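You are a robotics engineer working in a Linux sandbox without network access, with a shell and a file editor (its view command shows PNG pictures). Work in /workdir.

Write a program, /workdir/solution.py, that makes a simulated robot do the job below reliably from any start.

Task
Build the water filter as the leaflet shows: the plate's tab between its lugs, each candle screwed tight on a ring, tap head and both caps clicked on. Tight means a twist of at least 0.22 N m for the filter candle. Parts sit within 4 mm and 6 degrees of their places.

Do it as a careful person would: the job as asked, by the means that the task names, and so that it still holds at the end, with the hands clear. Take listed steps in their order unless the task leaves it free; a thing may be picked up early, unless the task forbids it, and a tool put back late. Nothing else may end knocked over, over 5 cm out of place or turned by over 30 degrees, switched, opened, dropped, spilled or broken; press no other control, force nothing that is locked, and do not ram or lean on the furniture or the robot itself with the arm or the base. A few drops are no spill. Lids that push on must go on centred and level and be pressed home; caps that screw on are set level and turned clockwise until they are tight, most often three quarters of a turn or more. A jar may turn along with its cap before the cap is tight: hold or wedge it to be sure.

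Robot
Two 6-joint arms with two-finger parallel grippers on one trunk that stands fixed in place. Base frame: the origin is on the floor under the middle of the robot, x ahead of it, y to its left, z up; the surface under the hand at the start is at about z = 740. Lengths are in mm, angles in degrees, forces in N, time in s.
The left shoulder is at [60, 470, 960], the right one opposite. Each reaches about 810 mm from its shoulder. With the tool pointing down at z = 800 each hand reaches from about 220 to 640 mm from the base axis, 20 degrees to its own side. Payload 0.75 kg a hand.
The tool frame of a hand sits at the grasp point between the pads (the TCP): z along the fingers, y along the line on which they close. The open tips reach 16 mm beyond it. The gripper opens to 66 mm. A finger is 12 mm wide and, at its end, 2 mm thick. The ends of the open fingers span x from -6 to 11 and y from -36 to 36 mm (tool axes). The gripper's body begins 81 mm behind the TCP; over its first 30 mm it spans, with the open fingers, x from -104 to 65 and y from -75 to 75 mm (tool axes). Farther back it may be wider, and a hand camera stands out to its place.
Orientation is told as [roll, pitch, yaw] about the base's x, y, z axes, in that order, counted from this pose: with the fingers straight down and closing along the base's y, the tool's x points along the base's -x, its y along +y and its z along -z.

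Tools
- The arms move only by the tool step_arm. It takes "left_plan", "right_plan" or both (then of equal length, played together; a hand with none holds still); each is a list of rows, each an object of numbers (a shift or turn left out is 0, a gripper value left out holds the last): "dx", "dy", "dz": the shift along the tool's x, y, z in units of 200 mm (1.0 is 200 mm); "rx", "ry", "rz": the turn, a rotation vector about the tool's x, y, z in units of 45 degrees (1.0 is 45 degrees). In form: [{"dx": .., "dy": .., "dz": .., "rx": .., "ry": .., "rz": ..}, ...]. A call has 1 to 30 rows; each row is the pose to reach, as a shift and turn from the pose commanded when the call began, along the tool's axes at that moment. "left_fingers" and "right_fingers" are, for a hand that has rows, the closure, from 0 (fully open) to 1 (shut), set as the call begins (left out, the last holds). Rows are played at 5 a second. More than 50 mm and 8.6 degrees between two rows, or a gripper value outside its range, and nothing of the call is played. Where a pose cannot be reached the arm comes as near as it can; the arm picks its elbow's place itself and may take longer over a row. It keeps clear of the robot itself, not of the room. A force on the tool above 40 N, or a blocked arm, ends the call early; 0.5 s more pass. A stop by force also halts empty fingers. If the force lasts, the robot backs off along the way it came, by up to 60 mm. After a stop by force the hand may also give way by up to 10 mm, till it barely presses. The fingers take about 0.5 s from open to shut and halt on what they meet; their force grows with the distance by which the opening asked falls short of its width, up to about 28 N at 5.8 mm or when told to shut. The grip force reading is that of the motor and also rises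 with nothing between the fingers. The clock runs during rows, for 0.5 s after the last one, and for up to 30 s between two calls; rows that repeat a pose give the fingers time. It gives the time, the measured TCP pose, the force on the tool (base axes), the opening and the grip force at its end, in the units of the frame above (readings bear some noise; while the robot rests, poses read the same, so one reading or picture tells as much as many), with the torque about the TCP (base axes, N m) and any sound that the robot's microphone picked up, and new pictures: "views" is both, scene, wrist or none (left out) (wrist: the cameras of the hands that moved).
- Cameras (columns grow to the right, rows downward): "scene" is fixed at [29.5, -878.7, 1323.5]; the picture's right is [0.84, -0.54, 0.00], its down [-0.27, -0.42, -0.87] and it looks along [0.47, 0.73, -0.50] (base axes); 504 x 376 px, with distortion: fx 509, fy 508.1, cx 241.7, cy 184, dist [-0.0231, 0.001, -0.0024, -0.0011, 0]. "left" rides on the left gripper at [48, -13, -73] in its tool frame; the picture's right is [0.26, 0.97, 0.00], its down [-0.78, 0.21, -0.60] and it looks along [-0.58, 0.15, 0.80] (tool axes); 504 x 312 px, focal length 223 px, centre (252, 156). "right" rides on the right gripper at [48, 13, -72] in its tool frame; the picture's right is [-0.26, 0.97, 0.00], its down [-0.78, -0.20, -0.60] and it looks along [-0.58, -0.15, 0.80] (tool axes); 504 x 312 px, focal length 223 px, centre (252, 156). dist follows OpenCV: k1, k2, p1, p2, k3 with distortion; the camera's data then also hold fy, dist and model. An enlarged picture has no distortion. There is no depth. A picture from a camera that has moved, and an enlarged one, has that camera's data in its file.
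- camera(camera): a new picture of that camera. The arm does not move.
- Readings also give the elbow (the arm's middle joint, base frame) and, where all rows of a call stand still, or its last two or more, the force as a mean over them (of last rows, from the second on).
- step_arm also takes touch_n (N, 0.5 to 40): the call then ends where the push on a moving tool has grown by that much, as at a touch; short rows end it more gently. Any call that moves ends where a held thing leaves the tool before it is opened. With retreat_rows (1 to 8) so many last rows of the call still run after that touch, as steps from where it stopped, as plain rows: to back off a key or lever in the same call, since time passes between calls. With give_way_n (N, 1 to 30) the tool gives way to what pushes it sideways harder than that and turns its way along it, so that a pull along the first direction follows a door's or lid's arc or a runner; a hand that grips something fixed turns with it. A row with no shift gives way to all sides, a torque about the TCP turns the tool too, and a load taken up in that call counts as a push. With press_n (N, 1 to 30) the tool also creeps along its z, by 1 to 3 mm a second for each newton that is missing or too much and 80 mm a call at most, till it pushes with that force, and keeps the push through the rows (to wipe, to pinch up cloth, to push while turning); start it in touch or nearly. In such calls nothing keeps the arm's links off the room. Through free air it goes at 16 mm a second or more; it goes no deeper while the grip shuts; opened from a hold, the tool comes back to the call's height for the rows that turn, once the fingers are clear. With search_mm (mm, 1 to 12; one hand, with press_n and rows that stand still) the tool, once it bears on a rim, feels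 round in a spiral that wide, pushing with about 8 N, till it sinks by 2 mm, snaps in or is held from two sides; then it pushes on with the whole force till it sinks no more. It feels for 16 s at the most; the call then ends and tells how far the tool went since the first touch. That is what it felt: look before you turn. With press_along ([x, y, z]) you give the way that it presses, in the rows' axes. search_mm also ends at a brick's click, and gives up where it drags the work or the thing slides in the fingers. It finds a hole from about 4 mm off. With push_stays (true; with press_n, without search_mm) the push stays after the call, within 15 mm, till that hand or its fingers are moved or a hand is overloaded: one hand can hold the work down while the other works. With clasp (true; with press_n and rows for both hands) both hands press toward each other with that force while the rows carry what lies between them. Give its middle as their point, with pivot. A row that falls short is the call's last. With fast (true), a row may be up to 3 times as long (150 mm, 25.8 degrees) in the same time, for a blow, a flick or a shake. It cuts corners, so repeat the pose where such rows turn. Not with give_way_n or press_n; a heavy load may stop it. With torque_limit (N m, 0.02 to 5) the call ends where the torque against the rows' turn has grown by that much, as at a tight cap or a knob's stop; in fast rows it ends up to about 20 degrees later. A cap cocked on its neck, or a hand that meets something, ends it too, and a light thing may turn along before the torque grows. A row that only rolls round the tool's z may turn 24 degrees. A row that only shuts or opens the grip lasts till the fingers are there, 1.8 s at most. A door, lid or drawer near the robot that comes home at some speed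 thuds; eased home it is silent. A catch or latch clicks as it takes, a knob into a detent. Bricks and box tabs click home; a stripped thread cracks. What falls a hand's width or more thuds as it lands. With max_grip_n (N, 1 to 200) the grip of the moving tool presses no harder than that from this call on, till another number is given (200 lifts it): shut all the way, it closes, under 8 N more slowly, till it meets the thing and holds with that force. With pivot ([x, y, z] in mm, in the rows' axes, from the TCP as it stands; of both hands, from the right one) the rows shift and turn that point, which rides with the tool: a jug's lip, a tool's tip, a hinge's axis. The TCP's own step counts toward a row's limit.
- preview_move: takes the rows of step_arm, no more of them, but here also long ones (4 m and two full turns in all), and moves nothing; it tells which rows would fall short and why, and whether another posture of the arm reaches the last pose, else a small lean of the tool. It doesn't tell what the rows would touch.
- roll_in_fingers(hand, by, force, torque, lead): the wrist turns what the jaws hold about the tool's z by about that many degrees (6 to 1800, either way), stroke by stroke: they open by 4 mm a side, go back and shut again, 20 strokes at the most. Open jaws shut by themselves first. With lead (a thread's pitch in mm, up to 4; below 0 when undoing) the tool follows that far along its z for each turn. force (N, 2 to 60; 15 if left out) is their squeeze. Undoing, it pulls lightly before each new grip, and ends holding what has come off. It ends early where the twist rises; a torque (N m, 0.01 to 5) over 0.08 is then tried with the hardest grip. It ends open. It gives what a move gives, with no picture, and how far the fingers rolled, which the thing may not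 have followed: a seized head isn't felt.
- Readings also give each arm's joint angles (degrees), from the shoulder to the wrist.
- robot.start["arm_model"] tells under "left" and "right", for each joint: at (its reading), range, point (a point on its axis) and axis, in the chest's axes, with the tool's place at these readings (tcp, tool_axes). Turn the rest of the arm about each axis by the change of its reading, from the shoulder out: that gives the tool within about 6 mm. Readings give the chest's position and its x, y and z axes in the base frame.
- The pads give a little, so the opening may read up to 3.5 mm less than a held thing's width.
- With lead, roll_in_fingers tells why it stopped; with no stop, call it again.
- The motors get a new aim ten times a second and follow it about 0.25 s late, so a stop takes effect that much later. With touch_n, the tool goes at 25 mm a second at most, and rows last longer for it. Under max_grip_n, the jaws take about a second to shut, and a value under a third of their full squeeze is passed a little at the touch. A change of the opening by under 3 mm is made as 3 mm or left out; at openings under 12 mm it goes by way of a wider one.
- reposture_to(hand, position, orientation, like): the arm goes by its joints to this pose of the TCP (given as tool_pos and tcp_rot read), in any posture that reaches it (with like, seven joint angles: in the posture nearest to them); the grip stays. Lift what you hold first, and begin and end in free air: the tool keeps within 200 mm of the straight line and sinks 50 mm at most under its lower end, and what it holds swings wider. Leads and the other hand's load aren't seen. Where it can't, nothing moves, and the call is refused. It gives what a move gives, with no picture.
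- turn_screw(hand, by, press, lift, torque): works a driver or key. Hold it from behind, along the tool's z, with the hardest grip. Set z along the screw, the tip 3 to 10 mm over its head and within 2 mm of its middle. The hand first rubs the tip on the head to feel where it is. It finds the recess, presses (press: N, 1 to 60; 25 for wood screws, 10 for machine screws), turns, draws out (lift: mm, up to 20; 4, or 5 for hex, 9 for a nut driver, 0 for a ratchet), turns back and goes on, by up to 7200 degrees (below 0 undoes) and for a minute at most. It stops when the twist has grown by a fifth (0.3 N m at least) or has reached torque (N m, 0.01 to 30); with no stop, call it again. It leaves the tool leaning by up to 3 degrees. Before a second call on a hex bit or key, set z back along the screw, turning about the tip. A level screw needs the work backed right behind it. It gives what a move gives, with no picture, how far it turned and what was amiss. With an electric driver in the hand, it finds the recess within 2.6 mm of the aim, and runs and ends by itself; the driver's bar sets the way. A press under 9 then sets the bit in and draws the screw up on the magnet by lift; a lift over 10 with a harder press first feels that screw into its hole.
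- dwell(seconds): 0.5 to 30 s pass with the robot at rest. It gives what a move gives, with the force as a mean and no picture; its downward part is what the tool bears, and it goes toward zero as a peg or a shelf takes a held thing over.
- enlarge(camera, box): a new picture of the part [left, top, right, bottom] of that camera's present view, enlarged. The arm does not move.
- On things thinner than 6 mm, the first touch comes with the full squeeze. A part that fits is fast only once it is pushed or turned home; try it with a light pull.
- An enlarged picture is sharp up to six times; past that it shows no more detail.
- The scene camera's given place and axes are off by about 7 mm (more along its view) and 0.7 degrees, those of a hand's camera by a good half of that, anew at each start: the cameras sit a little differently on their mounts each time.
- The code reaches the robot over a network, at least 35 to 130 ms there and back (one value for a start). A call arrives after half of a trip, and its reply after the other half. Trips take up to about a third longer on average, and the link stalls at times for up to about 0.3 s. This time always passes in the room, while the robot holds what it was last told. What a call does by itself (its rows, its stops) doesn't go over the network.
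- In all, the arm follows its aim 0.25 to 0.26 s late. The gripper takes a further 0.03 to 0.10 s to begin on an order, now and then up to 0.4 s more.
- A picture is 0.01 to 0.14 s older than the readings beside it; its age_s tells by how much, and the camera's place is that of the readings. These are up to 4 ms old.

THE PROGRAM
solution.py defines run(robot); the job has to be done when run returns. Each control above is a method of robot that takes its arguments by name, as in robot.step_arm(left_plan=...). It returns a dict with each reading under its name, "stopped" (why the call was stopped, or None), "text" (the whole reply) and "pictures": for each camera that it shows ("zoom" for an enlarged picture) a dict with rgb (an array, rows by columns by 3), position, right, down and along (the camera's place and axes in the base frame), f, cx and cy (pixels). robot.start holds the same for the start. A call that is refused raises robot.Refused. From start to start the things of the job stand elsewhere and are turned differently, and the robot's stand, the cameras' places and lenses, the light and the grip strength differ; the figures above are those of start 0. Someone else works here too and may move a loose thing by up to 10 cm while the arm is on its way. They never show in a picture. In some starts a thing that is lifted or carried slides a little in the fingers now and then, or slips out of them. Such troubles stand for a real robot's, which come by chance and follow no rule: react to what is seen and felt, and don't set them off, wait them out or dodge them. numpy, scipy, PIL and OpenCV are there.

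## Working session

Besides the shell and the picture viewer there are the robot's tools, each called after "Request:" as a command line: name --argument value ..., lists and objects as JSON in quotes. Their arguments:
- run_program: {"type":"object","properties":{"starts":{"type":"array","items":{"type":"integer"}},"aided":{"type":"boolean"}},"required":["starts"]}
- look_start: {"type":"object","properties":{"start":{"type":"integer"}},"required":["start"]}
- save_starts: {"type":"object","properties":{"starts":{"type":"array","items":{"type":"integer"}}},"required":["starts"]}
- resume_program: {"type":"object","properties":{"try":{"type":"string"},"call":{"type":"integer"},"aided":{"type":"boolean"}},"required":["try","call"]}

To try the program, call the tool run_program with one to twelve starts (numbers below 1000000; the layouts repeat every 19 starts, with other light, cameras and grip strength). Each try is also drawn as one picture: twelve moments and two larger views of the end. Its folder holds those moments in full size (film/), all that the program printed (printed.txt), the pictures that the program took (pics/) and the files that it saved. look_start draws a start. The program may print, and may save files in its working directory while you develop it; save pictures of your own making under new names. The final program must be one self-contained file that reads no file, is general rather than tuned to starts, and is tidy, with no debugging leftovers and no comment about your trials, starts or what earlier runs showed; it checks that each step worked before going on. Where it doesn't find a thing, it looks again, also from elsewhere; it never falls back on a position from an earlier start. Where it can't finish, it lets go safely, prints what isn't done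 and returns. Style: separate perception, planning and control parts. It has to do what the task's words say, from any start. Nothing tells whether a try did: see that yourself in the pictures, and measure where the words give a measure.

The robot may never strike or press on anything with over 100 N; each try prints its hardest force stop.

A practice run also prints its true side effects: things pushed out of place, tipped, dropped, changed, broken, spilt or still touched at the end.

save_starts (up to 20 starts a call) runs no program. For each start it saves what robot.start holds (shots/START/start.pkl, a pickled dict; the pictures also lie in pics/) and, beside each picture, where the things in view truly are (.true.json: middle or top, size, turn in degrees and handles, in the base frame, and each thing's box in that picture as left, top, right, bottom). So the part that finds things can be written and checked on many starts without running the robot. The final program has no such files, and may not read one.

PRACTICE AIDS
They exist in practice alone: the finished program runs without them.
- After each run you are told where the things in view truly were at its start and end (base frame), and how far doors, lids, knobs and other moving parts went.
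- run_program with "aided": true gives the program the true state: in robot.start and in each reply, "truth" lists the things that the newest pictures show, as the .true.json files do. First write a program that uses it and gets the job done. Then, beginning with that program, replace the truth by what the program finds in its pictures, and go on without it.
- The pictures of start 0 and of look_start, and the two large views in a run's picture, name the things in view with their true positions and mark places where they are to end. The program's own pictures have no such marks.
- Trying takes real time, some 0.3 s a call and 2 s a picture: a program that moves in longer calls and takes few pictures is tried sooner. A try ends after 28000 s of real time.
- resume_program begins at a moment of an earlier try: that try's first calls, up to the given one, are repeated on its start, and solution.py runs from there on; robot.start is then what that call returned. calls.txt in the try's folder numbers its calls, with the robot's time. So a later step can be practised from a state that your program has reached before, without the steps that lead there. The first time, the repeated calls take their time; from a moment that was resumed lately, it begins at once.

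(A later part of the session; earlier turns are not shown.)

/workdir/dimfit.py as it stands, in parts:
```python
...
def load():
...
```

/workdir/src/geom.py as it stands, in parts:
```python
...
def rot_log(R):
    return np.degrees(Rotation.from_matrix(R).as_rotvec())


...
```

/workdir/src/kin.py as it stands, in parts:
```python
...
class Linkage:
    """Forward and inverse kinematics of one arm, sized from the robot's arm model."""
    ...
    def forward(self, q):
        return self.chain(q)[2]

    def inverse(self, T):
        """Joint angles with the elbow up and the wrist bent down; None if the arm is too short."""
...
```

```bash
cd /workdir && cat src/geom.py src/shapes.py
```

```text
"""Builds the gravity water filter shown on the leaflet."""

import cv2
import numpy as np
from scipy.spatial.transform import Rotation

# =============================================================================
# Geometry. Lengths are in mm, angles in degrees, poses are 4x4 matrices.
# =============================================================================

UP = np.array([0.0, 0.0, 1.0])
FINGERS_DOWN = np.diag([-1.0, 1.0, -1.0])


def vec(*values):
    return np.array(values, float)


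def unit(v):
    v = np.asarray(v, float)
    return v / np.maximum(np.linalg.norm(v, axis=-1, keepdims=True), 1e-9)


def norm(v):
    return float(np.linalg.norm(v))


def wrap(angle):
    return (angle + 180.0) % 360.0 - 180.0


def heading(v):
    return float(np.degrees(np.arctan2(v[1], v[0])))


def bearing(angle):
    return vec(np.cos(np.radians(angle)), np.sin(np.radians(angle)), 0.0)


def rot(rotation_vector):
    return cv2.Rodrigues(np.radians(np.asarray(rotation_vector, float)))[0]


def rot_z(angle):
    return rot([0.0, 0.0, angle])


def rot_log(R):
    return np.degrees(Rotation.from_matrix(R).as_rotvec())


def angle_between(a, b):
    return float(np.degrees(np.arccos(np.clip(unit(a) @ unit(b), -1.0, 1.0))))


def rot_between(a, b):
    """The smallest rotation that takes direction a to direction b."""
    return rot(unit(np.cross(a, b)) * angle_between(a, b))


def pose(position=(0.0, 0.0, 0.0), R=None):
    T = np.eye(4)
    T[:3, 3] = position
    if R is not None:
        T[:3, :3] = R
    return T


def inverse(T):
    return pose(-T[:3, :3].T @ T[:3, 3], T[:3, :3].T)


def apply(T, points):
    return np.asarray(points, float) @ T[:3, :3].T + T[:3, 3]


def place_of(T):
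    return T[:3, 3].copy()


def axis_of(T):
    return T[:3, 2].copy()


def yaw_of(T):
    return heading(T[:3, 0])


def shifted(T, shift):
    return pose(T[:3, 3] + shift, T[:3, :3])


def turned(T, R, about):
    """Pose T after the rotation R about a point."""
    return pose(about + R @ (T[:3, 3] - about), R @ T[:3, :3])


def tool_axes(azimuth, tilt=0.0):
    """Fingers that lean from straight down towards the azimuth and close level."""
    return rot_z(azimuth) @ rot([0.0, -tilt, 0.0]) @ FINGERS_DOWN


def circle(radius, z=0.0, count=24):
    a = np.arange(count) * 2.0 * np.pi / count
    return np.c_[radius * np.cos(a), radius * np.sin(a), np.full(count, z)]
from geom import *

# =============================================================================
# Perception: pictures, shapes and their edges
# =============================================================================


class View:
    """A picture without distortion, with its camera's pose and what hides parts of it."""

    def __init__(self, picture, camera_pose=None):
        self.f, self.cx, self.cy = float(picture["f"]), float(picture["cx"]), float(picture["cy"])
        rgb = np.asarray(picture["rgb"], np.uint8)
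        if picture.get("dist") is not None:
            lens = np.array([[self.f, 0, self.cx - 0.5], [0, picture.get("fy", self.f), self.cy - 0.5], [0, 0, 1]])
            ideal = lens.copy()
            ideal[1, 1] = self.f
            rgb = cv2.undistort(rgb, lens, np.asarray(picture["dist"], float), None, ideal)
        if camera_pose is None:
            axes = np.c_[picture["right"], picture["down"], picture["along"]]
            camera_pose = pose(picture["position"], Rotation.from_matrix(axes).as_matrix())
        self.rgb, self.pose = rgb, camera_pose
        self.height, self.width = rgb.shape[:2]
        self.hidden = np.zeros(rgb.shape[:2], np.uint8)
        self.smooth = cv2.GaussianBlur(rgb.astype(np.float32), (0, 0), 0.7)

    @property
    def eye(self):
        return self.pose[:3, 3]

    def depth(self, points):
        return (np.asarray(points, float) - self.eye) @ self.pose[:3, 2]

    def project(self, points):
        local = (np.asarray(points, float) - self.eye) @ self.pose[:3, :3]
        return self.f * local[..., :2] / np.maximum(local[..., 2:], 1.0) + [self.cx, self.cy]

    def rays(self, pixels):
        flat = (np.asarray(pixels, float) - [self.cx, self.cy]) / self.f
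        return np.concatenate([flat, np.ones_like(flat[..., :1])], -1) @ self.pose[:3, :3].T

    def on_level(self, pixels, z):
        rays = self.rays(pixels)
        return self.eye + rays * ((z - self.eye[2]) / np.minimum(rays[..., 2], -1e-3))[..., None]

    def shows(self, pixels, border=3):
        u, v = pixels[..., 0], pixels[..., 1]
        inside = (u > border) & (u < self.width - border) & (v > border) & (v < self.height - border)
        rows, columns = np.clip(v, 0, self.height - 1).astype(int), np.clip(u, 0, self.width - 1).astype(int)
        return inside & (self.hidden[rows, columns] == 0)

    def colours(self, pixels):
        grid = np.atleast_3d(pixels.reshape(len(pixels), -1, 2) - 0.5).astype(np.float32)
        found = cv2.remap(self.smooth, grid[..., 0], grid[..., 1], cv2.INTER_LINEAR, borderMode=cv2.BORDER_REPLICATE)
        return found.reshape(pixels.shape[:-1] + (3,))

    def hide(self, points, margin=1.0):
        """Marks the convex hull of these points as hiding what lies behind it."""
        points = points[self.depth(points) > 3.0]
        if len(points) < 3:
            return
        hull = cv2.convexHull(np.clip(self.project(points), -2e4, 2e4).astype(np.int32))
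        cv2.fillConvexPoly(self.hidden, hull, 1)
        thickness = int(2 * margin * self.f / np.median(self.depth(points)))
        cv2.polylines(self.hidden, [hull], True, 1, int(np.clip(thickness, 1, 100)))


def creases(profile):
    """The corners of a profile that are sharp enough to show as a line."""
    corners = np.array(profile, float)
    slopes = [heading(step) for step in np.diff(corners, axis=0)]
    bends = [90.0] + [abs(wrap(b - a)) for a, b in zip(slopes, slopes[1:])] + [90.0]
    return [tuple(corner) for corner, bend in zip(corners, bends) if bend > 22.0 and corner[0] > 0]


class Shape:
    """A part's surface, made of upright bodies of revolution and boxes.

    A lathe is (colour, (x, y) of its axis, profile of (radius, z) corners);
    a box is (colour, lowest corner, highest corner).
    """

    def __init__(self, lathes, boxes=(), clear=False):
        self.lathes, self.boxes, self.clear = lathes, boxes, clear
        bands = [(x, y, *a, *b) for _, (x, y), profile in lathes for a, b in zip(profile, profile[1:])]
        self.bands = np.array(bands, float).reshape(-1, 6)
        self.rings = np.array(sorted({(x, y, *corner) for _, (x, y), profile in lathes for corner in creases(profile)}), float)
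        self.face_colours = np.array([c for c, _, profile in lathes for _ in profile[1:]] + [b[0] for b in boxes] + [""])
        corners = np.array([(i, j, k) for i in (0, 1) for j in (0, 1) for k in (0, 1)])
        pairs = [(a, b) for a in range(8) for b in range(a) if np.abs(corners[a] - corners[b]).sum() == 1]
        solids = [np.where(corners, high, low).astype(float) for _, low, high in boxes]
        self.lines = np.array([(s[a], s[b]) for s in solids for a, b in pairs], float).reshape(-1, 2, 3)
        self.hull = np.vstack([circle(r, z, 16) + [x, y, 0] for _, (x, y), profile in lathes for r, z in profile] + solids)
        self.centre = vec(0.0, 0.0, (self.hull[:, 2].min() + self.hull[:, 2].max()) / 2)
        self.size = float(np.linalg.norm(self.hull - self.centre, axis=1).max())

    def cast(self, origin, rays):
        """For each ray the share of its length at which it first meets a face, and that face's number."""
        x, y, r0, z0, r1, z1 = self.bands.T[:, None, :]
        dx, dy, dz = rays.T[:, :, None]
        ox, oy, oz = origin[0] - x, origin[1] - y, origin[2]
        flat = np.abs(z1 - z0) < 1e-6
        with np.errstate(all="ignore"):
            slope = (r1 - r0) / np.where(flat, 1.0, z1 - z0)
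            reach = r0 + slope * (oz - z0)
            a = dx * dx + dy * dy - (slope * dz) ** 2
            b = ox * dx + oy * dy - reach * slope * dz
            root = np.sqrt(b * b - a * (ox * ox + oy * oy - reach * reach))
            shares = np.full(a.shape, np.inf)
            for t in ((-b - root) / a, (-b + root) / a):
                z = oz + t * dz
                shares = np.where(((z - z0) * (z - z1) <= 0) & (t > 0) & (t < shares), t, shares)
            t = (z0 - oz) / dz
            r = np.hypot(ox + t * dx, oy + t * dy)
            shares = np.where(flat, np.where(((r - r0) * (r - r1) <= 0) & (t > 0), t, np.inf), shares)
            for _, low, high in self.boxes:
                t0, t1 = (low - origin) / rays, (high - origin) / rays
                near, far = np.minimum(t0, t1).max(1), np.maximum(t0, t1).min(1)
                shares = np.c_[shares, np.where((near <= far) & (near > 0), near, np.inf)]
        first = shares.min(1)
        return first, np.where(np.isfinite(first), shares.argmin(1), -1)

    def edges(self, eye, spacing):
        """Points and tangents of the creases and outlines that can be seen from the eye."""
        points, tangents = [], []

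        def add_line(a, b):
            count = int(round(norm(b - a) / spacing))
            if count:
                points.append(a + (b - a) * ((np.arange(count) + 0.5) / count)[:, None])
                tangents.append(np.tile(unit(b - a), (count, 1)))

        for x, y, r, z in self.rings:
            around = circle(1.0, 0.0, int(np.clip(2 * np.pi * r / spacing, 8, 160)))
            points.append(around * r + [x, y, z])
            tangents.append(np.c_[-around[:, 1], around[:, 0], around[:, 2]])
        for x, y, r0, z0, r1, z1 in self.bands:
            if abs(z1 - z0) > 1e-6:
                away = eye - [x, y, 0]
                cosine = (r0 + (r1 - r0) / (z1 - z0) * (eye[2] - z0)) / max(norm(away[:2]), 1e-6)
                for side in (-1, 1) if abs(cosine) < 1 else ():
                    out = bearing(heading(away) + side * np.degrees(np.arccos(cosine)))
                    add_line(out * (r0 + 0.02) + [x, y, z0], out * (r1 + 0.02) + [x, y, z1])
        for a, b in self.lines:
            add_line(a, b)
        points, tangents = np.vstack(points), np.vstack(tangents)
        if self.clear:
            return points, tangents
        rays = points - eye
        seen = (1.0 - self.cast(eye, rays)[0]) * np.linalg.norm(rays, axis=1) < 0.3
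        return points[seen], tangents[seen]


class Edges:
    """The edge points of a shape that one view shows, in the shape's own frame."""

    def __init__(self, shape, T, view, count=60):
        self.view = view
        eye = apply(inverse(T), view.eye)
        pixel = max(view.depth(apply(T, shape.centre)), 20.0) / view.f
        spacing = max(min(shape.size, 200 * pixel) * 2 * np.pi / count, 2.0 * pixel)
        self.points, self.tangents = shape.edges(eye, spacing)
        self.total = len(self.points)
        pixels, normals = self.in_picture(T)
        keep = view.shows(pixels + 2 * normals) & view.shows(pixels - 2 * normals) & (view.depth(apply(T, self.points)) > 10)
        self.points, self.tangents = self.points[keep], self.tangents[keep]

    def in_picture(self, T):
        pixels = self.view.project(apply(T, self.points))
        along = unit(self.view.project(apply(T, self.points + 0.05 * self.tangents)) - pixels)
        return pixels, np.c_[-along[:, 1], along[:, 0]]

    def responses(self, T, reach):
        """How much of an edge the picture has at each step along each point's normal."""
        pixels, normals = self.in_picture(T)
        steps = np.arange(-reach - 2, reach + 3, dtype=float)
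        along = np.c_[normals[:, 1], -normals[:, 0]][:, None]
        spots = pixels[:, None] + steps[None, :, None] * normals[:, None]
        left, middle, right = (self.view.colours(spots + k * along) for k in (-1.0, 0.0, 1.0))
        across = np.linalg.norm((left + middle + right)[:, 2:] - (left + middle + right)[:, :-2], axis=2) / 3
        lengthwise = np.linalg.norm(right - left, axis=2)[:, 1:-1]
        before, here, after = across[:, :-2], across[:, 1:-1], across[:, 2:]
        peak = (here >= before) & (here > after) & self.view.shows(spots[:, 2:-2], 1)
        offsets = steps[2:-2] + np.where(peak, 0.5 * (after - before) / np.maximum(2 * here - before - after, 1e-3), 0)
        aligned = here ** 2 / (here ** 2 + (3.0 * lengthwise[:, 1:-1]) ** 2 + 1e-6)
        return pixels, normals, offsets, peak * aligned * here ** 2 / (here ** 2 + EDGE_CONTRAST ** 2)


EDGE_CONTRAST = 12.0


class Fit:
    """A pose with its support: the mean edge response, the share of edges in view, the information matrix."""

    def __init__(self, T, score, share, information):
        self.pose, self.score, self.share, self.information = T, score, share, information


def edge_equations(edges, T, pivot, sigma):
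    """Normal equations for a shift (mm) and a turn about the pivot (degrees), and the summed response."""
    view = edges.view
    if len(edges.points) < 3:
        return np.zeros((6, 6)), np.zeros(6), 0.0
    pixels, normals, offsets, strength = edges.responses(T, int(np.ceil(2.5 * sigma)))
    weights = strength * np.exp(-0.5 * (offsets / sigma) ** 2)
    total = weights.sum(1)
    miss = (weights * offsets).sum(1) / (total + 1e-6)
    trust = total / (total + 0.25) / (sigma ** 2 + (weights * offsets ** 2).sum(1) / (total + 1e-6) - miss ** 2)
    world = apply(T, edges.points)
    flat = (pixels - [view.cx, view.cy]) / view.f
    pull = np.c_[normals, -(normals * flat).sum(1)] @ view.pose[:3, :3].T * (view.f / view.depth(world))[:, None]
    jacobian = np.c_[pull, np.radians(np.cross(world - pivot, pull))]
    return (jacobian.T * trust) @ jacobian, (jacobian.T * trust) @ miss, float(weights.max(1).sum())


def fit_shape(shape, start, views, spread, reach=6.0, prior=None, pivot=None):
    """Moves a shape from the start pose till its edges lie on those in the views.

    spread holds how far the pose may be from the prior (the start, if left out): three
    shifts and three turns along the base axes, or a whole information matrix.
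    """
    prior = start if prior is None else prior
    local_pivot = shape.centre if pivot is None else pivot
    stiffness = np.diag(1.0 / np.asarray(spread, float) ** 2) if np.ndim(spread) == 1 else spread
    T, sigma = start, reach / 2.0
    while True:
        edges = [Edges(shape, T, view) for view in views]
        for _ in range(3):
            about = apply(T, local_pivot)
            terms = [edge_equations(e, T, about, max(sigma, 0.8)) for e in edges]
            information = sum(t[0] for t in terms) * 0.2 + stiffness
            drift = np.r_[about - apply(prior, local_pivot), rot_log(T[:3, :3] @ prior[:3, :3].T)]
            step = np.linalg.solve(information, sum(t[1] for t in terms) * 0.2 - stiffness @ drift)
            T = shifted(turned(T, rot(step[3:]), about), step[:3])
        if sigma <= 0.8:
            break
        sigma *= 0.62
    shown = sum(len(e.points) for e in edges)
    score = sum(edge_equations(e, T, about, 0.9)[2] for e in edges) / max(shown, 12)
    return Fit(T, score, shown / max(max(e.total for e in edges), 1), information)


def slide_search(shape, T, view, reach, keep=3):
    """Poses, best first, at which the shape's edges match when it is slid across the view by up to reach (mm)."""
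    edges = Edges(shape, T, view)
    centre = apply(T, shape.centre)
    if len(edges.points) < 6:
        return [T]
    per_mm = view.f / max(view.depth(centre), 20.0)
    scale = min(1.0, 28.0 / (shape.size * per_mm), 45.0 / (reach * per_mm))
    span = int(np.ceil(reach * per_mm * scale))
    maps = direction_maps(view, scale)
    maps = np.pad(maps, ((0, 0), (span, span), (span, span)), constant_values=0.25)
    pixels, normals = edges.in_picture(T)
    bins = np.round(np.arctan2(normals[:, 1], normals[:, 0]) / np.pi * len(maps)).astype(int) % len(maps)
    votes = np.zeros((2 * span + 1, 2 * span + 1), np.float32)
    for k, (u, v) in zip(bins, (pixels * scale).astype(int)):
        votes += maps[k, v:v + 2 * span + 1, u:u + 2 * span + 1]
    rows, columns = np.nonzero(votes >= cv2.dilate(votes, np.ones((5, 5))))
    best = np.argsort(-votes[rows, columns])[:keep]
    spot = view.project(centre)
    found = []
    for shift in (np.c_[columns, rows][best] - span) / scale:
        found.append(turned(T, rot_between(view.rays(spot), view.rays(spot + shift)), view.eye))
    return found


def direction_maps(view, scale, bins=12):
    """Edge responses of a shrunken view, one map for each direction of the edge's normal."""
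    size = (int(np.ceil(view.width * scale)), int(np.ceil(view.height * scale)))
    small = cv2.GaussianBlur(cv2.resize(view.rgb, size, interpolation=cv2.INTER_AREA).astype(np.float32), (0, 0), 0.6)
    gx, gy = cv2.Sobel(small, cv2.CV_32F, 1, 0) / 4, cv2.Sobel(small, cv2.CV_32F, 0, 1) / 4
    xx, xy, yy = (gx * gx).sum(2), (gx * gy).sum(2), (gy * gy).sum(2)
    power = xx + yy + 1e-6
    strength = power / (power + (1.6 * EDGE_CONTRAST) ** 2)
    hidden = cv2.resize(view.hidden, size, interpolation=cv2.INTER_NEAREST) > 0
    maps = []
    for a in np.arange(bins) * np.pi / bins:
        c, s = np.float32(np.cos(a)), np.float32(np.sin(a))
        aligned = (c * c * xx + 2 * c * s * xy + s * s * yy) / power
        maps.append(np.where(hidden, np.float32(0.25), cv2.GaussianBlur(strength * aligned ** 4, (0, 0), 0.6)))
    return np.array(maps)
```

```bash
cd /workdir && cat src/parts.py src/fing.py src/kin.py src/dev.py lib0.py mont.py
```

```text
from shapes import *

STUDS = [bearing(a) * 46.0 for a in (60.0, 180.0, 300.0)]
STUD_PROFILE = [(5.9, 17.2), (5.9, 34.5), (5.2, 35.5), (5.2, 37.2), (0.0, 37.2)]
SHAPES = {
    "tank": Shape(
        [("white", (0, 0), [(88.7, 3), (82, 72)]),
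         ("blue", (0, 0), [(82, 72), (82, 78.8)]),
         ("white", (0, 0), [(82, 78.8), (82, 185), (78.6, 185), (78.6, 79), (0, 79)]),
         ("white", (127.6, 0), [(5.6, 67), (6.6, 80), (12.9, 91), (12.9, 125.4), (9.5, 125.4), (9.5, 111), (0, 111)]),
         ("white", (127.3, 0), [(31.3, 5.2), (31.3, 14.3), (0, 14.3)])],
        [("blue", (80, -20.2, 171.5), (99.7, 20.2, 182.9)), ("blue", (87.7, -20.2, 182.9), (99.7, -13.8, 192.7)),
         ("blue", (87.7, 13.8, 182.9), (99.7, 20.2, 192.7)), ("white", (80, -39, 2), (164.5, 39, 5.2))]),
    "plate": Shape(
        [("blue", (0, 0), [(0, 0), (76, 0), (77, 9.6), (86, 9.6), (86, 25.7), (84.4, 25.7), (83, 17.2), (6.7, 17.2), (6.7, 54), (5, 57), (0, 57)])]
        + [("white", s[:2], STUD_PROFILE) for s in STUDS],
        [("blue", (84, -11.7, 9.8), (103.7, 11.7, 16.3))]),
    "ring": Shape([("red", (0, 0), [(7.2, 0), (17, 0), (17, 4.6), (7.2, 4.6), (7.2, 0)])]),
    "barrel": Shape([("glass", (0, 0), [(78.5, 2), (82, 2), (82, 133), (78.5, 133)])], clear=True),
    "lid": Shape([("white", (0, 0), [(76, 0), (76, 8.4), (85, 8.4), (85, 13), (27.8, 13), (27.8, 29), (24.7, 29), (24.7, 7.4)])]),
    "strainer": Shape([("steel", (0, 0), [(0, 0), (21, 0), (23.4, 3), (23.4, 28), (28.2, 28), (28.2, 31.6), (23.5, 31.6), (23.5, 42), (20.4, 42), (20.4, 2), (0, 2)])]),
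    "candle": Shape([("white", (0, 0), [(6.5, 0), (24.5, 0), (24.5, 16.1), (23.9, 16.1)]), ("beige", (0, 0), [(23.9, 16.1), (23.9, 86.8), (20.4, 97.2), (10, 101.8), (0, 103)])]),
    "dust cap": Shape([("blue", (0, 0), [(0, 0.4), (28, 0.4), (28, 11.7), (26, 16), (0, 16)])]),
    "tap head": Shape([("blue", (0, 0), [(0, 12.7), (14.7, 12.7), (14.7, 22.9), (11.5, 28), (0, 28)])]),
    "vent cap": Shape([("grey", (0, 0), [(0, 0), (11, 0), (11, 13.1), (8, 18), (0, 18)])]),
}
from shapes import *


class Fingers:
    """The outline of a gripper's two fingers as its own camera sees them, in the tool frame."""

    centre, size = vec(0.0, 0.0, 0.0), 45.0
    OUTLINE = [((-1.2, 0.0, 16.4), (-21.1, 5.4, -40.0), 20), ((-1.2, 0.0, 16.4), (8.9, 0.0, 16.4), 8),
               ((8.9, 1.2, 16.4), (17.4, 18.6, -25.0), 20)]
    SECTIONS = [(16.4, -1.2, 8.9, 0.0, 1.8), (-31.0, -17.5, 18.7, 1.0, 21.5), (-44.0, -22.0, 28.5, 1.5, 26.0),
                (-54.0, -24.0, 31.5, 1.5, 27.0), (-64.0, -22.0, 27.0, 1.5, 25.0)]

    def __init__(self, opening):
        self.opening = opening

    def _placed(self, points, side):
        return (np.asarray(points, float) + [0.0, self.opening / 2, 0.0]) * [1.0, side, 1.0]

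    def edges(self, eye, spacing):
        points, tangents = [], []
        for side in (-1.0, 1.0):
            for start, end, count in self.OUTLINE:
                a, b = self._placed([start, end], side)
                points.append(a + (b - a) * (np.arange(1, count + 1) / (count + 1))[:, None])
                tangents.append(np.tile(unit(b - a), (count, 1)))
        return np.vstack(points), np.vstack(tangents)

    def pieces(self):
        """Convex pieces that together hold both fingers."""
        cuts = [[(x, y, z) for x in (x0, x1) for y in (y0, y1)] for z, x0, x1, y0, y1 in self.SECTIONS]
        return [self._placed(a + b, side) for side in (-1.0, 1.0) for a, b in zip(cuts, cuts[1:])]


def find_mount(picture, tool, opening):
    """The hand camera's pose in the tool frame, from where the fingers show; None if they don't."""
    view = View(picture)
    view.pose = inverse(tool) @ view.pose
    fingers = Fingers(opening)
    fits = [fit_shape(fingers, guess, [view], [4, 4, 4, 0.25, 0.25, 0.25], reach=16, prior=pose())
            for depth in (-6.0, 0.0, 6.0) for guess in slide_search(fingers, pose(view.pose[:3, 2] * depth), view, 12, 2)]
    best = max(fits, key=lambda fit: fit.score)
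    return inverse(best.pose) @ view.pose if best.score > 0.55 else None
from geom import *

TOOL_IN_WRIST = np.array([[0.0, 0.0, 1.0], [0.0, 1.0, 0.0], [-1.0, 0.0, 0.0]])
JOINTS = [0, 1, 3, 4, 5, 6]


def rot_x(angle):
    return rot([angle, 0.0, 0.0])


def rot_y(angle):
    return rot([0.0, angle, 0.0])


class Linkage:
    """Forward and inverse kinematics of one arm, sized from the robot's arm model."""

    def __init__(self, model, chest):
        points = np.array(model["point"], float)
        self.mirror = float(np.sign(model["axis"][0][2]))
        self.shoulder = points[1] + chest
        self.limits = np.array(model["range"], float)[JOINTS]
        upper = points[3] - points[1]
        self.upper, self.fore = norm(upper), norm(points[5] - points[3])
        self.hand = norm(np.array(model["tcp"]) - points[5])
        ahead = upper @ bearing(self.mirror * model["at"][0])
        self.crook = np.degrees(np.arctan2(ahead, upper[2])) - model["at"][1]

    def chain(self, q):
        """The elbow, the wrist and the tool's pose at these joint angles."""
        waist = rot_z(self.mirror * q[0])
        elbow = self.shoulder + waist @ rot_y(q[1] + self.crook) @ UP * self.upper
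        R = waist @ rot_y(q[1] + q[2] - 90.0)
        wrist = elbow + R[:, 0] * self.fore
        R = R @ rot_x(self.mirror * q[3]) @ rot_y(q[4]) @ rot_x(self.mirror * q[5])
        return elbow, wrist, pose(wrist + R[:, 0] * self.hand, R @ TOOL_IN_WRIST)

    def forward(self, q):
        return self.chain(q)[2]

    def inverse(self, T):
        """Joint angles with the elbow up and the wrist bent down; None if the arm is too short."""
        to_wrist = T[:3, 3] - T[:3, 2] * self.hand - self.shoulder
        span = norm(to_wrist)
        if not abs(self.upper - self.fore) + 1.0 < span < self.upper + self.fore:
            return None
        slant = np.degrees(np.arctan2(norm(to_wrist[:2]), to_wrist[2]))
        at_shoulder = np.degrees(np.arccos((self.upper ** 2 + span ** 2 - self.fore ** 2) / (2 * self.upper * span)))
        at_wrist = np.degrees(np.arccos((self.fore ** 2 + span ** 2 - self.upper ** 2) / (2 * self.fore * span)))
        waist, lift = heading(to_wrist), slant - at_shoulder - self.crook
        W = (rot_z(waist) @ rot_y(slant + at_wrist - 90.0)).T @ T[:3, :3] @ TOOL_IN_WRIST.T
        twist, bend, roll = np.degrees([np.arctan2(W[1, 0], -W[2, 0]), np.arccos(np.clip(W[0, 0], -1, 1)),
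                                        np.arctan2(W[0, 1], W[0, 2])])
        m = self.mirror
        return vec(m * waist, lift, slant + at_wrist - lift, m * twist, bend, m * roll)
import sys; sys.path[:0]=['/workdir','/workdir/src']
import pickle, time, json
from parts import *
from mont import mont
np.set_printoptions(precision=1,suppress=True,linewidth=200)
NAMES={'filter tank':'tank','candle plate':'plate','sealing ring':'ring','filter barrel':'barrel','filter lid':'lid','strainer cup':'strainer','filter candle':'candle','dust cap':'dust cap','tap head':'tap head','vent cap':'vent cap','black work board':'board'}
HEIGHT={'tank':193,'plate':57,'ring':5,'barrel':135,'lid':29,'strainer':42,'candle':103,'dust cap':16,'tap head':28,'vent cap':18,'board':28}
def true_pose(t):
    n=NAMES[t['name']]; R=rot_z(t['yaw']-90); c=np.array(t['centre'])
    off={'tank':38.5,'plate':9}.get(n,0)
    p=c-R[:,0]*off; p[2]=t['foot_top_z'][0]
    return pose(p,R)
def draw(view,items,scale=1):
    im=cv2.resize(view.rgb[...,::-1].copy(),None,fx=scale,fy=scale,interpolation=cv2.INTER_CUBIC)
    h=cv2.resize(view.hidden,None,fx=scale,fy=scale,interpolation=cv2.INTER_NEAREST)
    cv2.drawContours(im,cv2.findContours(h,cv2.RETR_LIST,cv2.CHAIN_APPROX_NONE)[0],-1,(255,0,255),1)
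    for shape,T in items:
        e=Edges(shape,T,view)
        if len(e.points)<3: continue
        px,n,off,st=e.responses(T,3); w=(st*np.exp(-.5*(off/.9)**2)).max(1)
        for p,ww in zip(px*scale,w):
            cv2.circle(im,(int((p[0]-.5)*16),int((p[1]-.5)*16)),14,(0,255,0) if ww>.4 else (0,0,255),-1,cv2.LINE_AA,4)
    return im
import numpy as np, cv2, pickle, time
from scipy.spatial.transform import Rotation as Rot
R0=np.diag([-1.,1,-1])
def rpy2R(r): return Rot.from_euler('xyz',r,degrees=True).as_matrix()@R0
def R2rpy(R): return Rot.from_matrix(R@R0).as_euler('xyz',degrees=True)
def rv(v): return Rot.from_rotvec(np.radians(v)).as_matrix()
def logR(R): return np.degrees(Rot.from_matrix(R).as_rotvec())
def toolR(yaw,tilt=0,roll=0): return rv([0,0,yaw])@rv([0,-tilt,0])@R0@rv([0,0,roll])
def save(n,p): cv2.imwrite(n+'.png', p['rgb'][...,::-1])
class Arm:
    def __init__(s,robot,side):
        s.robot=robot; s.side=side; s.take(robot.start)
    def take(s,r):
        s.r=r; k=s.side+'_'
        if k+'tool_pos' in r:
            s.p=np.array(r[k+'tool_pos']); s.R=rpy2R(r[k+'tcp_rot']); s.F=np.array(r[k+'contact_force']); s.M=np.array(r[k+'moment']); s.w=r[k+'grip_width']; s.q=np.array(r[k+'joint angles'])
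        return r
    def rel(s,dp,dR=None,n=None,hold=0,fingers=None,step=30,**kw):
        d=s.R.T@np.array(dp,float); w=np.zeros(3) if dR is None else s.R.T@logR(dR)
        n=n or max(1,int(np.ceil(max(np.linalg.norm(d)/step,np.linalg.norm(w)/7))))
        rows=[dict(zip(['dx','dy','dz','rx','ry','rz'],map(float,np.r_[d/200,w/45]*min(1,(i+1)/n)))) for i in range(n+hold)]
        a={s.side+'_plan':rows}
        if fingers is not None: a[s.side+'_fingers']=fingers
        return s.take(s.robot.step_arm(**a,**kw))
    def go(s,p,R=None,it=1,**kw):
        R=s.R if R is None else R
        for i in range(it):
            r=s.rel(np.array(p)-s.p,R@s.R.T,**kw)
        return r
    def st(s): return f"t={s.r.get('time')} p={s.p} rpy={R2rpy(s.R).round(1)} F={s.F} M={s.M} w={s.w} q={s.q} stop={s.r['stopped']}"
def find(r,name): return [t for t in r['truth'] if t['name']==name]
class CArm(Arm):
    """tracks the commanded pose"""
    def __init__(s,robot,side):
        super().__init__(robot,side); s.cp=s.p.copy(); s.cR=rpy2R([0,0,0])
    def cmd(s,p,R=None,n=None,hold=0,fingers=None,step=30,**kw):
        R=s.cR if R is None else R; p=np.array(p,float)
        d=s.cR.T@(p-s.cp); w=logR(s.cR.T@R)
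        n=n or max(1,int(np.ceil(max(np.linalg.norm(d)/step,np.linalg.norm(w)/7))))
        rows=[dict(zip(['dx','dy','dz','rx','ry','rz'],map(float,np.r_[d/200,w/45]*min(1,(i+1)/n)))) for i in range(n+hold)]
        a={s.side+'_plan':rows}
        if fingers is not None: a[s.side+'_fingers']=fingers
        r=s.take(s.robot.step_arm(**a,**kw))
        s.cp,s.cR=p,R
        if r['stopped'] or 'out of reach' in r['text']:
            print('!!',r['stopped'],[l for l in r['text'].split('\n') if 'reach' in l]); s.cp,s.cR=s.p.copy(),s.R.copy()
        return r
    def er(s): return f"t={s.r.get('time')} p={s.p} e={(s.p-s.cp).round(1)} er={logR(s.R@s.cR.T).round(1)} F={s.F} M={s.M} w={s.w} q={s.q}"
def proj(pic,P):
    d=np.atleast_2d(P)-pic['position']; z=d@pic['along']
    return np.c_[pic['cx']+pic['f']*(d@pic['right'])/z, pic['cy']+pic['f']*(d@pic['down'])/z]
def zoomat(robot,cam,pic,P,k):
    u,v=proj(pic,P)[0]; H,W=pic['rgb'].shape[:2]; w,h=W/k/2,H/k/2
    u=np.clip(u,w,W-w); v=np.clip(v,h,H-h)
    return robot.enlarge(camera=cam,box=[float(u-w),float(v-h),float(u+w),float(v+h)])['pictures']['zoom']
import sys, cv2, numpy as np
def mont(files,out='/tmp/a.png',cols=3,scale=1):
    ims=[cv2.imread(f) if isinstance(f,str) else f for f in files]
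    H=max(i.shape[0] for i in ims); W=max(i.shape[1] for i in ims)
    rows=(len(ims)+cols-1)//cols
    o=np.zeros((rows*H,cols*W,3),np.uint8)
    for k,i in enumerate(ims):
        i=i.copy()
        if isinstance(files[k],str): cv2.putText(i,files[k].split('/')[-1][:-4],(3,12),0,0.45,(0,255,255),1)
        o[k//cols*H:k//cols*H+i.shape[0],k%cols*W:k%cols*W+i.shape[1]]=i
    if scale!=1: o=cv2.resize(o,None,fx=scale,fy=scale,interpolation=cv2.INTER_AREA if scale<1 else cv2.INTER_CUBIC)
    cv2.imwrite(out,o)
if __name__=='__main__':
    mont(sys.argv[3:],cols=int(sys.argv[1]),scale=float(sys.argv[2]))
```

View /workdir/start0/pics/000_scene.png

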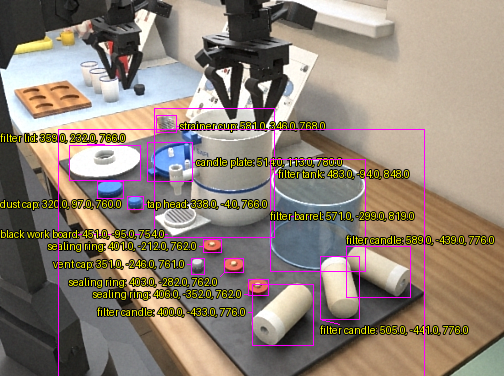

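```bash
cd /workdir && ls pics runs/007_start5 runs/007_start5/film runs/002_start5/* shots/5 && cat exp.py && cat shots/5/pics/*scene.true.json | head -c 2500
```

```text
pics:

runs/002_start5/pics:
000_left.json
000_left.png
000_right.json
000_right.png
000_scene.json
000_scene.png

runs/007_start5:
calls.txt
data.pkl
film
film.png
pics
printed.txt
solution.py

runs/007_start5/film:
00_0s.png
01_18s.png
02_29s.png
03_45s.png
04_55s.png
05_72s.png
06_83s.png
07_101s.png
08_113s.png
09_135s.png
10_150s.png
11_176s.png

shots/5:
pics
start.pkl
import sys; sys.path[:0]=['/workdir/src']
from dev import *
def run(robot):
    rng=np.random.default_rng(1)
    from kin import Linkage, JOINTS
    T=robot.start['truth']; sc=robot.start['pictures']['scene']; D=[]; LOG=[]
    things=[(NAMES[t['name']],true_pose(t),t) for t in T if t['name']!='black work board']
    arms={s:CArm(robot,s) for s in('left','right')}
    K={s:Linkage(robot.start['arm_model'][s],np.array(robot.start['chest position'])) for s in arms}
    def rec(n,A,p,Tt,t): D.append(dict(name=n,pic=p,side=A and A.side,q=A and A.q[JOINTS],w=A and A.w,tool=A and pose(A.p,A.R),T=Tt,t=t,log=len(LOG)))
    def mv(A,p,R=None,**k):
        A.cmd(p,R,**k); LOG.append((A.side,pose(A.cp,A.cR),A.q[JOINTS],pose(A.p,A.R),A.F,A.M))
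    v=View(sc); off=np.zeros(3)
    n,Tt,t=[x for x in things if x[0]=='plate' ][0]
    n,Tt,t=[x for x in things if x[0]=='tank' ][0]
    f=max([fit_shape(SHAPES[n],c,[v],[20,20,20,1,1,1],reach=5) for c in slide_search(SHAPES[n],Tt,v,45)],key=lambda f:f.score)
    dR=rot_between(Tt[:3,3]-v.eye,f.pose[:3,3]-v.eye)
    for n,Tt,t in things:
        c=apply(turned(Tt,dR,v.eye),SHAPES[n].centre); k=min(6,160/(SHAPES[n].size*v.f/v.depth(c)))
        rec(n,None,zoomat(robot,'scene',sc,c,k),Tt,t)
        if n=='tank': rec(n,None,zoomat(robot,'scene',sc,apply(turned(Tt,dR,v.eye),[110,0,140]),6),Tt,t)
    for side in('left','right'):
        A=arms[side]; s=1 if side=='left' else -1
        cam=np.array([48,-13*s,-73.]); al=np.array([-.58,.15*s,.8])
        o=arms['right' if s>0 else 'left']; mv(o,[280,-470*s,1050],toolR(0))
        for n,Tt,t in things*2:
            if t['tilt']>1: continue
            sh=SHAPES[n]; c=apply(Tt,sh.centre if n!='tank' else [50,0,120])
            for tr in range(200):
                Rt=toolR(heading(c-K[side].shoulder)+rng.uniform(-30,30),rng.uniform(-10,40),rng.choice([0,1],p=[.6,.4])*rng.uniform(-150,150))
                p=c-Rt@(cam+al*(max(130,2.3*sh.size)*rng.uniform(1,1.6)))
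                q=K[side].inverse(pose(p,Rt))
                if q is None or q[2]<35 or q[4]>115 or q[4]<25 or abs(q[5])>150 or abs(q[3])>60 or p[0]<270: continue
                body=apply(pose(p,Rt),np.array([[x,y,z] for x in(-20,30) for y in(-75,0,75) for z in(-81,)]+[[x,y,z] for x in(0,) for y in(-36,36) for z in(16,-30)]+[[65,0,-65],[-104,0,-105]]))
                if body[:,2].min()<815: continue
                if any(((np.linalg.norm(body[:,:2]-X[:2,3],axis=1)<SHAPES[m].size+40)&(body[:,2]<tt['foot_top_z'][1]+45)).any() for m,X,tt in things): continue
                up=pose([p[0],p[1],max(p[2],1030)],Rt); q2=K[side].inverse(up)
                if q2 is None or q2[4]>122: continue
                break
            else: continue
            q0=K[side].inverse(pose(A.cp+[0,0,max(0,1030-A.cp[2])],A.cR)); mv(A,A.cp+[0,0,max(1,1030-A.cp[2])])
            q1=K[side].inverse(up)
            for u in(.34,.67,1): X=K[side].forward(q0+(q1-q0)*u); mv(A,X[:3,3],X[:3,:3],step=45)
            mv(A,p,Rt)
            if rng.random()<.5: mv(A,p+[0,0,20],Rt)
            pic=robot.camera(camera=side)['pictures'][side]; v=View(pic)
            f=max([fit_shape(sh,c,[v],[20,20,20,3,3,3],reach=6) for c in slide_search(sh,Tt,v,35)],key=lambda f:f.score)
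            c=apply(f.pose,sh.centre); k=np.clip(150/(sh.size*v.f/v.depth(c)),1.5,5)
            if n=='tank': c=apply(f.pose,[70,0,140]); k=1.8
            rec(n,A,zoomat(robot,side,pic,c,k),Tt,t); D[-1]['wide']=pic; D[-1]['guess']=f.pose
        mv(A,A.cp+[0,0,max(1,1030-A.cp[2])])
    pickle.dump((D,LOG,robot.start['arm_model'],robot.start['chest position']),open('data.pkl','wb'))
{"time_s": 0.0, "things": [{"name": "filter tank", "centre": [521.0, -23.0, 848.0], "size": [176.0, 253.0, 193.0], "yaw": -90.0, "tilt": 0, "foot_top_z": [752.0, 945.0], "box": [235, 143, 324, 221]}, {"name": "candle plate", "centre": [560.0, 182.0, 780.0], "size": [172.0, 190.0, 57.0], "yaw": -90.0, "tilt": 0, "foot_top_z": [752.0, 809.0], "box": [198, 211, 271, 243]}, {"name": "sealing ring", "centre": [435.0, -139.0, 762.0], "size": [34.0, 34.0, 5.0], "yaw": -90.0, "tilt": 0, "foot_top_z": [760.0, 765.0], "box": [312, 199, 324, 204]}, {"name": "sealing ring", "centre": [436.0, -209.0, 762.0], "size": [34.0, 34.0, 5.0], "yaw": -90.0, "tilt": 0, "foot_top_z": [760.0, 765.0], "box": [319, 193, 330, 198]}, {"name": "sealing ring", "centre": [436.0, -279.0, 762.0], "size": [34.0, 34.0, 5.0], "yaw": -90.0, "tilt": 0, "foot_top_z": [760.0, 765.0], "box": [325, 188, 336, 192]}, {"name": "filter barrel", "centre": [571.0, -238.0, 819.0], "size": [164.0, 164.0, 135.0], "yaw": -90.0, "tilt": 0, "foot_top_z": [752.0, 887.0], "box": [294, 148, 313, 199]}, {"name": "filter lid", "centre": [445.0, 384.0, 766.0], "size": [170.0, 170.0, 29.0], "yaw": 12.0, "tilt": 0, "foot_top_z": [752.0, 781.0], "box": [203, 250, 284, 287]}, {"name": "strainer cup", "centre": [612.0, 336.0, 773.0], "size": [56.0, 53.0, 42.0], "yaw": 158.0, "tilt": 0, "foot_top_z": [752.0, 794.0], "box": [174, 230, 198, 254]}, {"name": "filter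 candle", "centre": [612.0, -393.0, 803.0], "size": [49.0, 49.0, 103.0], "yaw": -90.0, "tilt": 0, "foot_top_z": [752.0, 855.0], "box": [294, 158, 298, 176]}, {"name": "filter candle", "centre": [517.0, -393.0, 803.0], "size": [49.0, 49.0, 103.0], "yaw": -90.0, "tilt": 0, "foot_top_z": [752.0, 855.0], "box": [309, 154, 324, 185]}, {"name": "filter candle", "centre": [422.0, -394.0, 803.0], "size": [49.0, 49.0, 103.0], "yaw": -90.0, "tilt": 0, "foot_top_z": [752.0, 855.0], "box": [336, 156, 351, 187]}, {"name": "dust cap", "centre": [374.0, 161.0, 760.0], "size": [56.0, 56.0, 16.0], "yaw": -90.0, "tilt": 0, "foot_top_z": [752.0, 768.0], "box": [296, 231, 320, 245]}, {"name": "tap head", "centre": [379.0, 71.0, 766.0], "size": [29.0, 29.0, 28.0], "yaw": -90.0, "tilt": 0, "foot_top_z": [752.0, 780.0], "box": [310, 218, 322, 227]}, {"name": "vent cap", "centre": [366.0, -174.0, 761.0], "size": [22.0, 22.0, 18.0], "yaw": -90.0, "tilt": 0, "foot_top_z": [752.0, 770.0], "box": [340, 198, 347, 206]}, {"name": "black work board", "centre": [490.0, -23.0, 754.0], "size": [840
```

```bash
cd /workdir && cat > /tmp/k.py <<'E'
import sys; sys.path[:0]=['/workdir/src']
from dev import *
from kin import *
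np.set_printoptions(precision=2,suppress=True,linewidth=200)
def jac(K,q):
    T=K.forward(q); J=np.zeros((6,6))
    for i in range(6):
        d=np.zeros(6); d[i]=1e-3; X=K.forward(q+d)
        J[:3,i]=(X[:3,3]-T[:3,3])/1e-3; J[3:,i]=rot_log(X[:3,:3]@T[:3,:3].T)/1e-3
    return J
for s in (5,13,9,6):
    D,LOG,model,chest=pickle.load(open(f'runs/007_start{s}/data.pkl','rb'))
    for side in('left','right'):
        K=Linkage(model[side],np.array(chest))
        L=[l for l in LOG if l[0]==side]
        E=[];TAU=[];FK=[];DQ=[];prev=None
        for _,C,q,T,F,M in L:
            qc=K.inverse(C); qr=K.inverse(T)
            if qc is None or qr is None: continue
            FK.append(np.r_[K.forward(q)[:3,3]-T[:3,3],qr-q])
            J=jac(K,q); tau=J[:3].T@F*180/np.pi/1000+J[3:].T@M
            E.append(qc-qr);TAU.append(tau); DQ.append(qr-prev if prev is not None else qr*0); prev=qr
        E,TAU,FK,DQ=map(np.array,(E,TAU,FK,DQ))
        print(s,side,len(E),'fk err',FK.mean(0),FK.std(0))
        for i in range(6):
            ok=np.abs(E[:,i])<4
            A=np.c_[E[ok,i],np.ones(ok.sum())]; c=np.linalg.lstsq(A,TAU[ok,i],rcond=None)[0]
            up=ok&(DQ[:,i]>.5); dn=ok&(DQ[:,i]<-.5)
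            print('   j',i,'K Nm/deg %.3f off %.2f res %.3f'%(c[0],c[1],(A@c-TAU[ok,i]).std()),' e+ %.2f±%.2f e- %.2f±%.2f'%(E[up,i].mean(),E[up,i].std(),E[dn,i].mean(),E[dn,i].std()),' tau+ %.2f±%.2f tau- %.2f±%.2f'%(TAU[up,i].mean(),TAU[up,i].std(),TAU[dn,i].mean(),TAU[dn,i].std()))
E
python3 /tmp/k.py
```

```text
5 left 68 fk err [ 0.16  0.15 -0.13  0.03 -0.04  0.03 -0.   -0.02  0.08] [0.18 0.26 0.29 0.04 0.04 0.05 0.06 0.06 0.07]
   j 0 K Nm/deg -0.034 off 0.11 res 0.515  e+ 0.34±0.21 e- -0.12±0.16  tau+ -0.12±0.35 tau- 0.18±0.49
   j 1 K Nm/deg -0.576 off 0.36 res 1.686  e+ 0.62±0.37 e- -1.39±0.48  tau+ -0.05±1.85 tau- 0.98±1.70
   j 2 K Nm/deg -4.711 off 2.64 res 2.368  e+ 1.06±0.49 e- 0.01±0.37  tau+ -3.79±1.16 tau- 3.88±1.17
   j 3 K Nm/deg 0.115 off -0.01 res 0.277  e+ 0.13±0.29 e- -0.61±0.42  tau+ 0.02±0.28 tau- -0.10±0.25
   j 4 K Nm/deg 1.677 off 1.46 res 2.064  e+ -0.56±0.22 e- -1.25±0.30  tau+ 1.14±1.58 tau- -1.08±2.10
   j 5 K Nm/deg 0.040 off -0.01 res 0.032  e+ 0.52±0.41 e- -0.30±0.34  tau+ 0.02±0.04 tau- -0.02±0.03
5 right 61 fk err [ 0.13  0.09 -0.17 -0.01 -0.06  0.05 -0.   -0.02  0.06] [0.21 0.25 0.27 0.05 0.05 0.08 0.06 0.07 0.08]
   j 0 K Nm/deg -0.423 off -0.00 res 0.484  e+ 0.47±0.30 e- -0.03±0.28  tau+ -0.34±0.54 tau- 0.18±0.55
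   j 1 K Nm/deg -0.616 off 0.28 res 1.515  e+ 0.44±0.79 e- -1.26±0.58  tau+ 0.16±1.57 tau- 0.90±1.42
   j 2 K Nm/deg -2.394 off 1.90 res 2.814  e+ 0.90±0.43 e- 0.16±0.61  tau+ -3.00±1.31 tau- 3.27±1.25
   j 3 K Nm/deg 0.167 off -0.02 res 0.205  e+ 0.10±0.51 e- -0.42±0.22  tau+ 0.04±0.22 tau- -0.14±0.19
   j 4 K Nm/deg -0.138 off 0.05 res 1.932  e+ -0.55±0.46 e- -1.32±0.28  tau+ 0.64±1.67 tau- -0.46±2.18
   j 5 K Nm/deg 0.001 off 0.01 res 0.033  e+ 0.34±0.34 e- -0.35±0.58  tau+ 0.00±0.03 tau- 0.01±0.04
13 left 62 fk err [-0.08 -0.01 -0.03 -0.02 -0.01  0.01  0.03 -0.03  0.03] [0.22 0.2  0.27 0.03 0.04 0.05 0.05 0.06 0.06]
   j 0 K Nm/deg 0.104 off -0.07 res 0.568  e+ 0.50±0.22 e- 0.04±0.19  tau+ -0.39±0.48 tau- 0.06±0.50
   j 1 K Nm/deg -0.882 off 0.53 res 1.628  e+ 0.94±0.27 e- -1.25±0.33  tau+ -0.59±1.77 tau- 1.19±1.60
   j 2 K Nm/deg -5.327 off 2.49 res 2.402  e+ 0.91±0.39 e- -0.04±0.29  tau+ -3.73±1.38 tau- 3.94±1.06
   j 3 K Nm/deg 0.165 off -0.04 res 0.304  e+ 0.29±0.37 e- -0.25±0.33  tau+ -0.05±0.37 tau- -0.12±0.24
   j 4 K Nm/deg 2.746 off 2.90 res 1.767  e+ -0.80±0.22 e- -1.41±0.19  tau+ 1.11±1.18 tau- -1.56±1.80
   j 5 K Nm/deg -0.002 off -0.00 res 0.031  e+ 0.36±0.42 e- -0.36±0.40  tau+ -0.00±0.03 tau- -0.00±0.03
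13 right 34 fk err [-0.13 -0.17  0.02  0.01  0.01 -0.    0.01 -0.04  0.05] [0.19 0.17 0.19 0.04 0.04 0.04 0.03 0.04 0.04]
   j 0 K Nm/deg -0.322 off 0.09 res 0.338  e+ 0.49±0.33 e- -0.08±0.11  tau+ -0.09±0.24 tau- 0.04±0.54
   j 1 K Nm/deg -0.661 off 0.55 res 1.088  e+ 0.55±0.22 e- -0.83±0.35  tau+ 0.31±1.18 tau- 0.83±1.13
   j 2 K Nm/deg -4.862 off 1.51 res 1.697  e+ 0.69±0.19 e- -0.41±0.19  tau+ -2.56±0.96 tau- 3.80±1.03
   j 3 K Nm/deg 0.702 off 0.13 res 0.291  e+ -0.05±0.18 e- -0.43±0.16  tau+ 0.15±0.34 tau- -0.10±0.25
   j 4 K Nm/deg 1.475 off 1.35 res 1.367  e+ -0.26±0.21 e- -0.92±0.23  tau+ 1.29±1.01 tau- -0.82±1.17
   j 5 K Nm/deg -0.028 off 0.02 res 0.029  e+ 0.61±0.17 e- -0.07±0.25  tau+ -0.01±0.03 tau- 0.02±0.02
9 left 57 fk err [-0.04 -0.06  0.01 -0.03 -0.    0.01  0.03 -0.02  0.01] [0.18 0.25 0.27 0.04 0.05 0.04 0.05 0.05 0.07]
   j 0 K Nm/deg 0.102 off -0.07 res 0.342  e+ 0.49±0.15 e- 0.03±0.24  tau+ -0.18±0.27 tau- -0.00±0.41
   j 1 K Nm/deg -1.145 off 0.04 res 1.211  e+ 0.69±0.32 e- -1.12±0.34  tau+ -0.86±1.37 tau- 1.13±1.31
   j 2 K Nm/deg -5.230 off 1.25 res 1.895  e+ 0.64±0.26 e- -0.15±0.25  tau+ -3.03±0.96 tau- 2.97±1.07
   j 3 K Nm/deg 0.280 off 0.05 res 0.221  e+ -0.21±0.24 e- -0.58±0.16  tau+ -0.07±0.22 tau- -0.13±0.20
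   j 4 K Nm/deg -0.517 off -0.83 res 1.453  e+ -0.59±0.25 e- -1.15±0.27  tau+ -0.37±1.55 tau- -0.43±1.47
   j 5 K Nm/deg -0.018 off 0.00 res 0.031  e+ 0.62±0.24 e- -0.04±0.39  tau+ -0.01±0.02 tau- 0.00±0.04
9 right 58 fk err [-0.09 -0.16 -0.01  0.01  0.01 -0.    0.02 -0.04  0.04] [0.19 0.21 0.3  0.04 0.04 0.05 0.05 0.05 0.06]
   j 0 K Nm/deg -0.024 off 0.02 res 0.370  e+ 0.49±0.37 e- 0.06±0.19  tau+ -0.15±0.33 tau- 0.09±0.41
   j 1 K Nm/deg -0.804 off 0.62 res 1.524  e+ 0.76±0.49 e- -0.94±0.46  tau+ -0.00±1.68 tau- 1.39±1.46
   j 2 K Nm/deg -4.451 off 3.20 res 2.198  e+ 1.08±0.47 e- 0.03±0.36  tau+ -3.14±1.42 tau- 3.91±1.22
   j 3 K Nm/deg 0.084 off -0.08 res 0.260  e+ 0.01±0.52 e- -0.37±0.39  tau+ -0.01±0.32 tau- -0.21±0.18
   j 4 K Nm/deg 1.730 off 2.14 res 1.556  e+ -0.77±0.21 e- -1.51±0.40  tau+ 0.70±1.71 tau- -0.32±1.66
   j 5 K Nm/deg 0.003 off 0.01 res 0.031  e+ 0.59±0.46 e- -0.02±0.60  tau+ -0.00±0.03 tau- 0.02±0.03
6 left 49 fk err [ 0.12  0.09  0.02 -0.   -0.03  0.04  0.04 -0.03  0.04] [0.18 0.2  0.29 0.04 0.05 0.05 0.04 0.06 0.05]
   j 0 K Nm/deg -0.137 off 0.02 res 0.464  e+ 0.38±0.18 e- -0.16±0.22  tau+ -0.00±0.43 tau- 0.14±0.54
   j 1 K Nm/deg -0.398 off 0.78 res 1.789  e+ 0.50±0.42 e- -1.58±0.41  tau+ 0.40±1.89 tau- 1.27±1.77
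   j 2 K Nm/deg -3.924 off 1.77 res 3.127  e+ 0.58±0.41 e- -0.27±0.56  tau+ -3.07±2.54 tau- 4.27±1.69
   j 3 K Nm/deg 0.613 off 0.08 res 0.303  e+ 0.03±0.25 e- -0.31±0.19  tau+ -0.00±0.44 tau- -0.08±0.24
   j 4 K Nm/deg -0.595 off 0.19 res 2.503  e+ -0.29±0.25 e- -0.93±0.32  tau+ 1.48±2.46 tau- 0.22±2.05
   j 5 K Nm/deg -0.028 off 0.01 res 0.030  e+ 0.51±0.20 e- -0.30±0.33  tau+ -0.01±0.02 tau- 0.03±0.03
6 right 29 fk err [ 0.11 -0.04 -0.04  0.01 -0.04  0.04  0.01 -0.03  0.05] [0.18 0.19 0.25 0.03 0.04 0.04 0.07 0.05 0.07]
   j 0 K Nm/deg -0.102 off -0.04 res 0.382  e+ 0.43±0.22 e- -0.21±0.29  tau+ -0.11±0.48 tau- -0.15±0.41
   j 1 K Nm/deg -0.125 off 0.82 res 1.389  e+ 0.68±0.55 e- -0.90±0.43  tau+ 0.85±1.32 tau- 0.19±1.19
   j 2 K Nm/deg -4.425 off 3.54 res 2.574  e+ 1.23±0.39 e- -0.03±0.34  tau+ -3.75±1.06 tau- 4.16±1.08
   j 3 K Nm/deg 0.496 off -0.08 res 0.345  e+ 0.11±0.39 e- -0.21±0.09  tau+ 0.02±0.41 tau- -0.07±0.28
   j 4 K Nm/deg 1.868 off 2.61 res 2.208  e+ -0.89±0.22 e- -1.34±0.38  tau+ 0.01±1.92 tau- 0.65±2.45
   j 5 K Nm/deg -0.001 off 0.00 res 0.028  e+ 0.34±0.32 e- -0.18±0.36  tau+ -0.00±0.03 tau- -0.01±0.03
```

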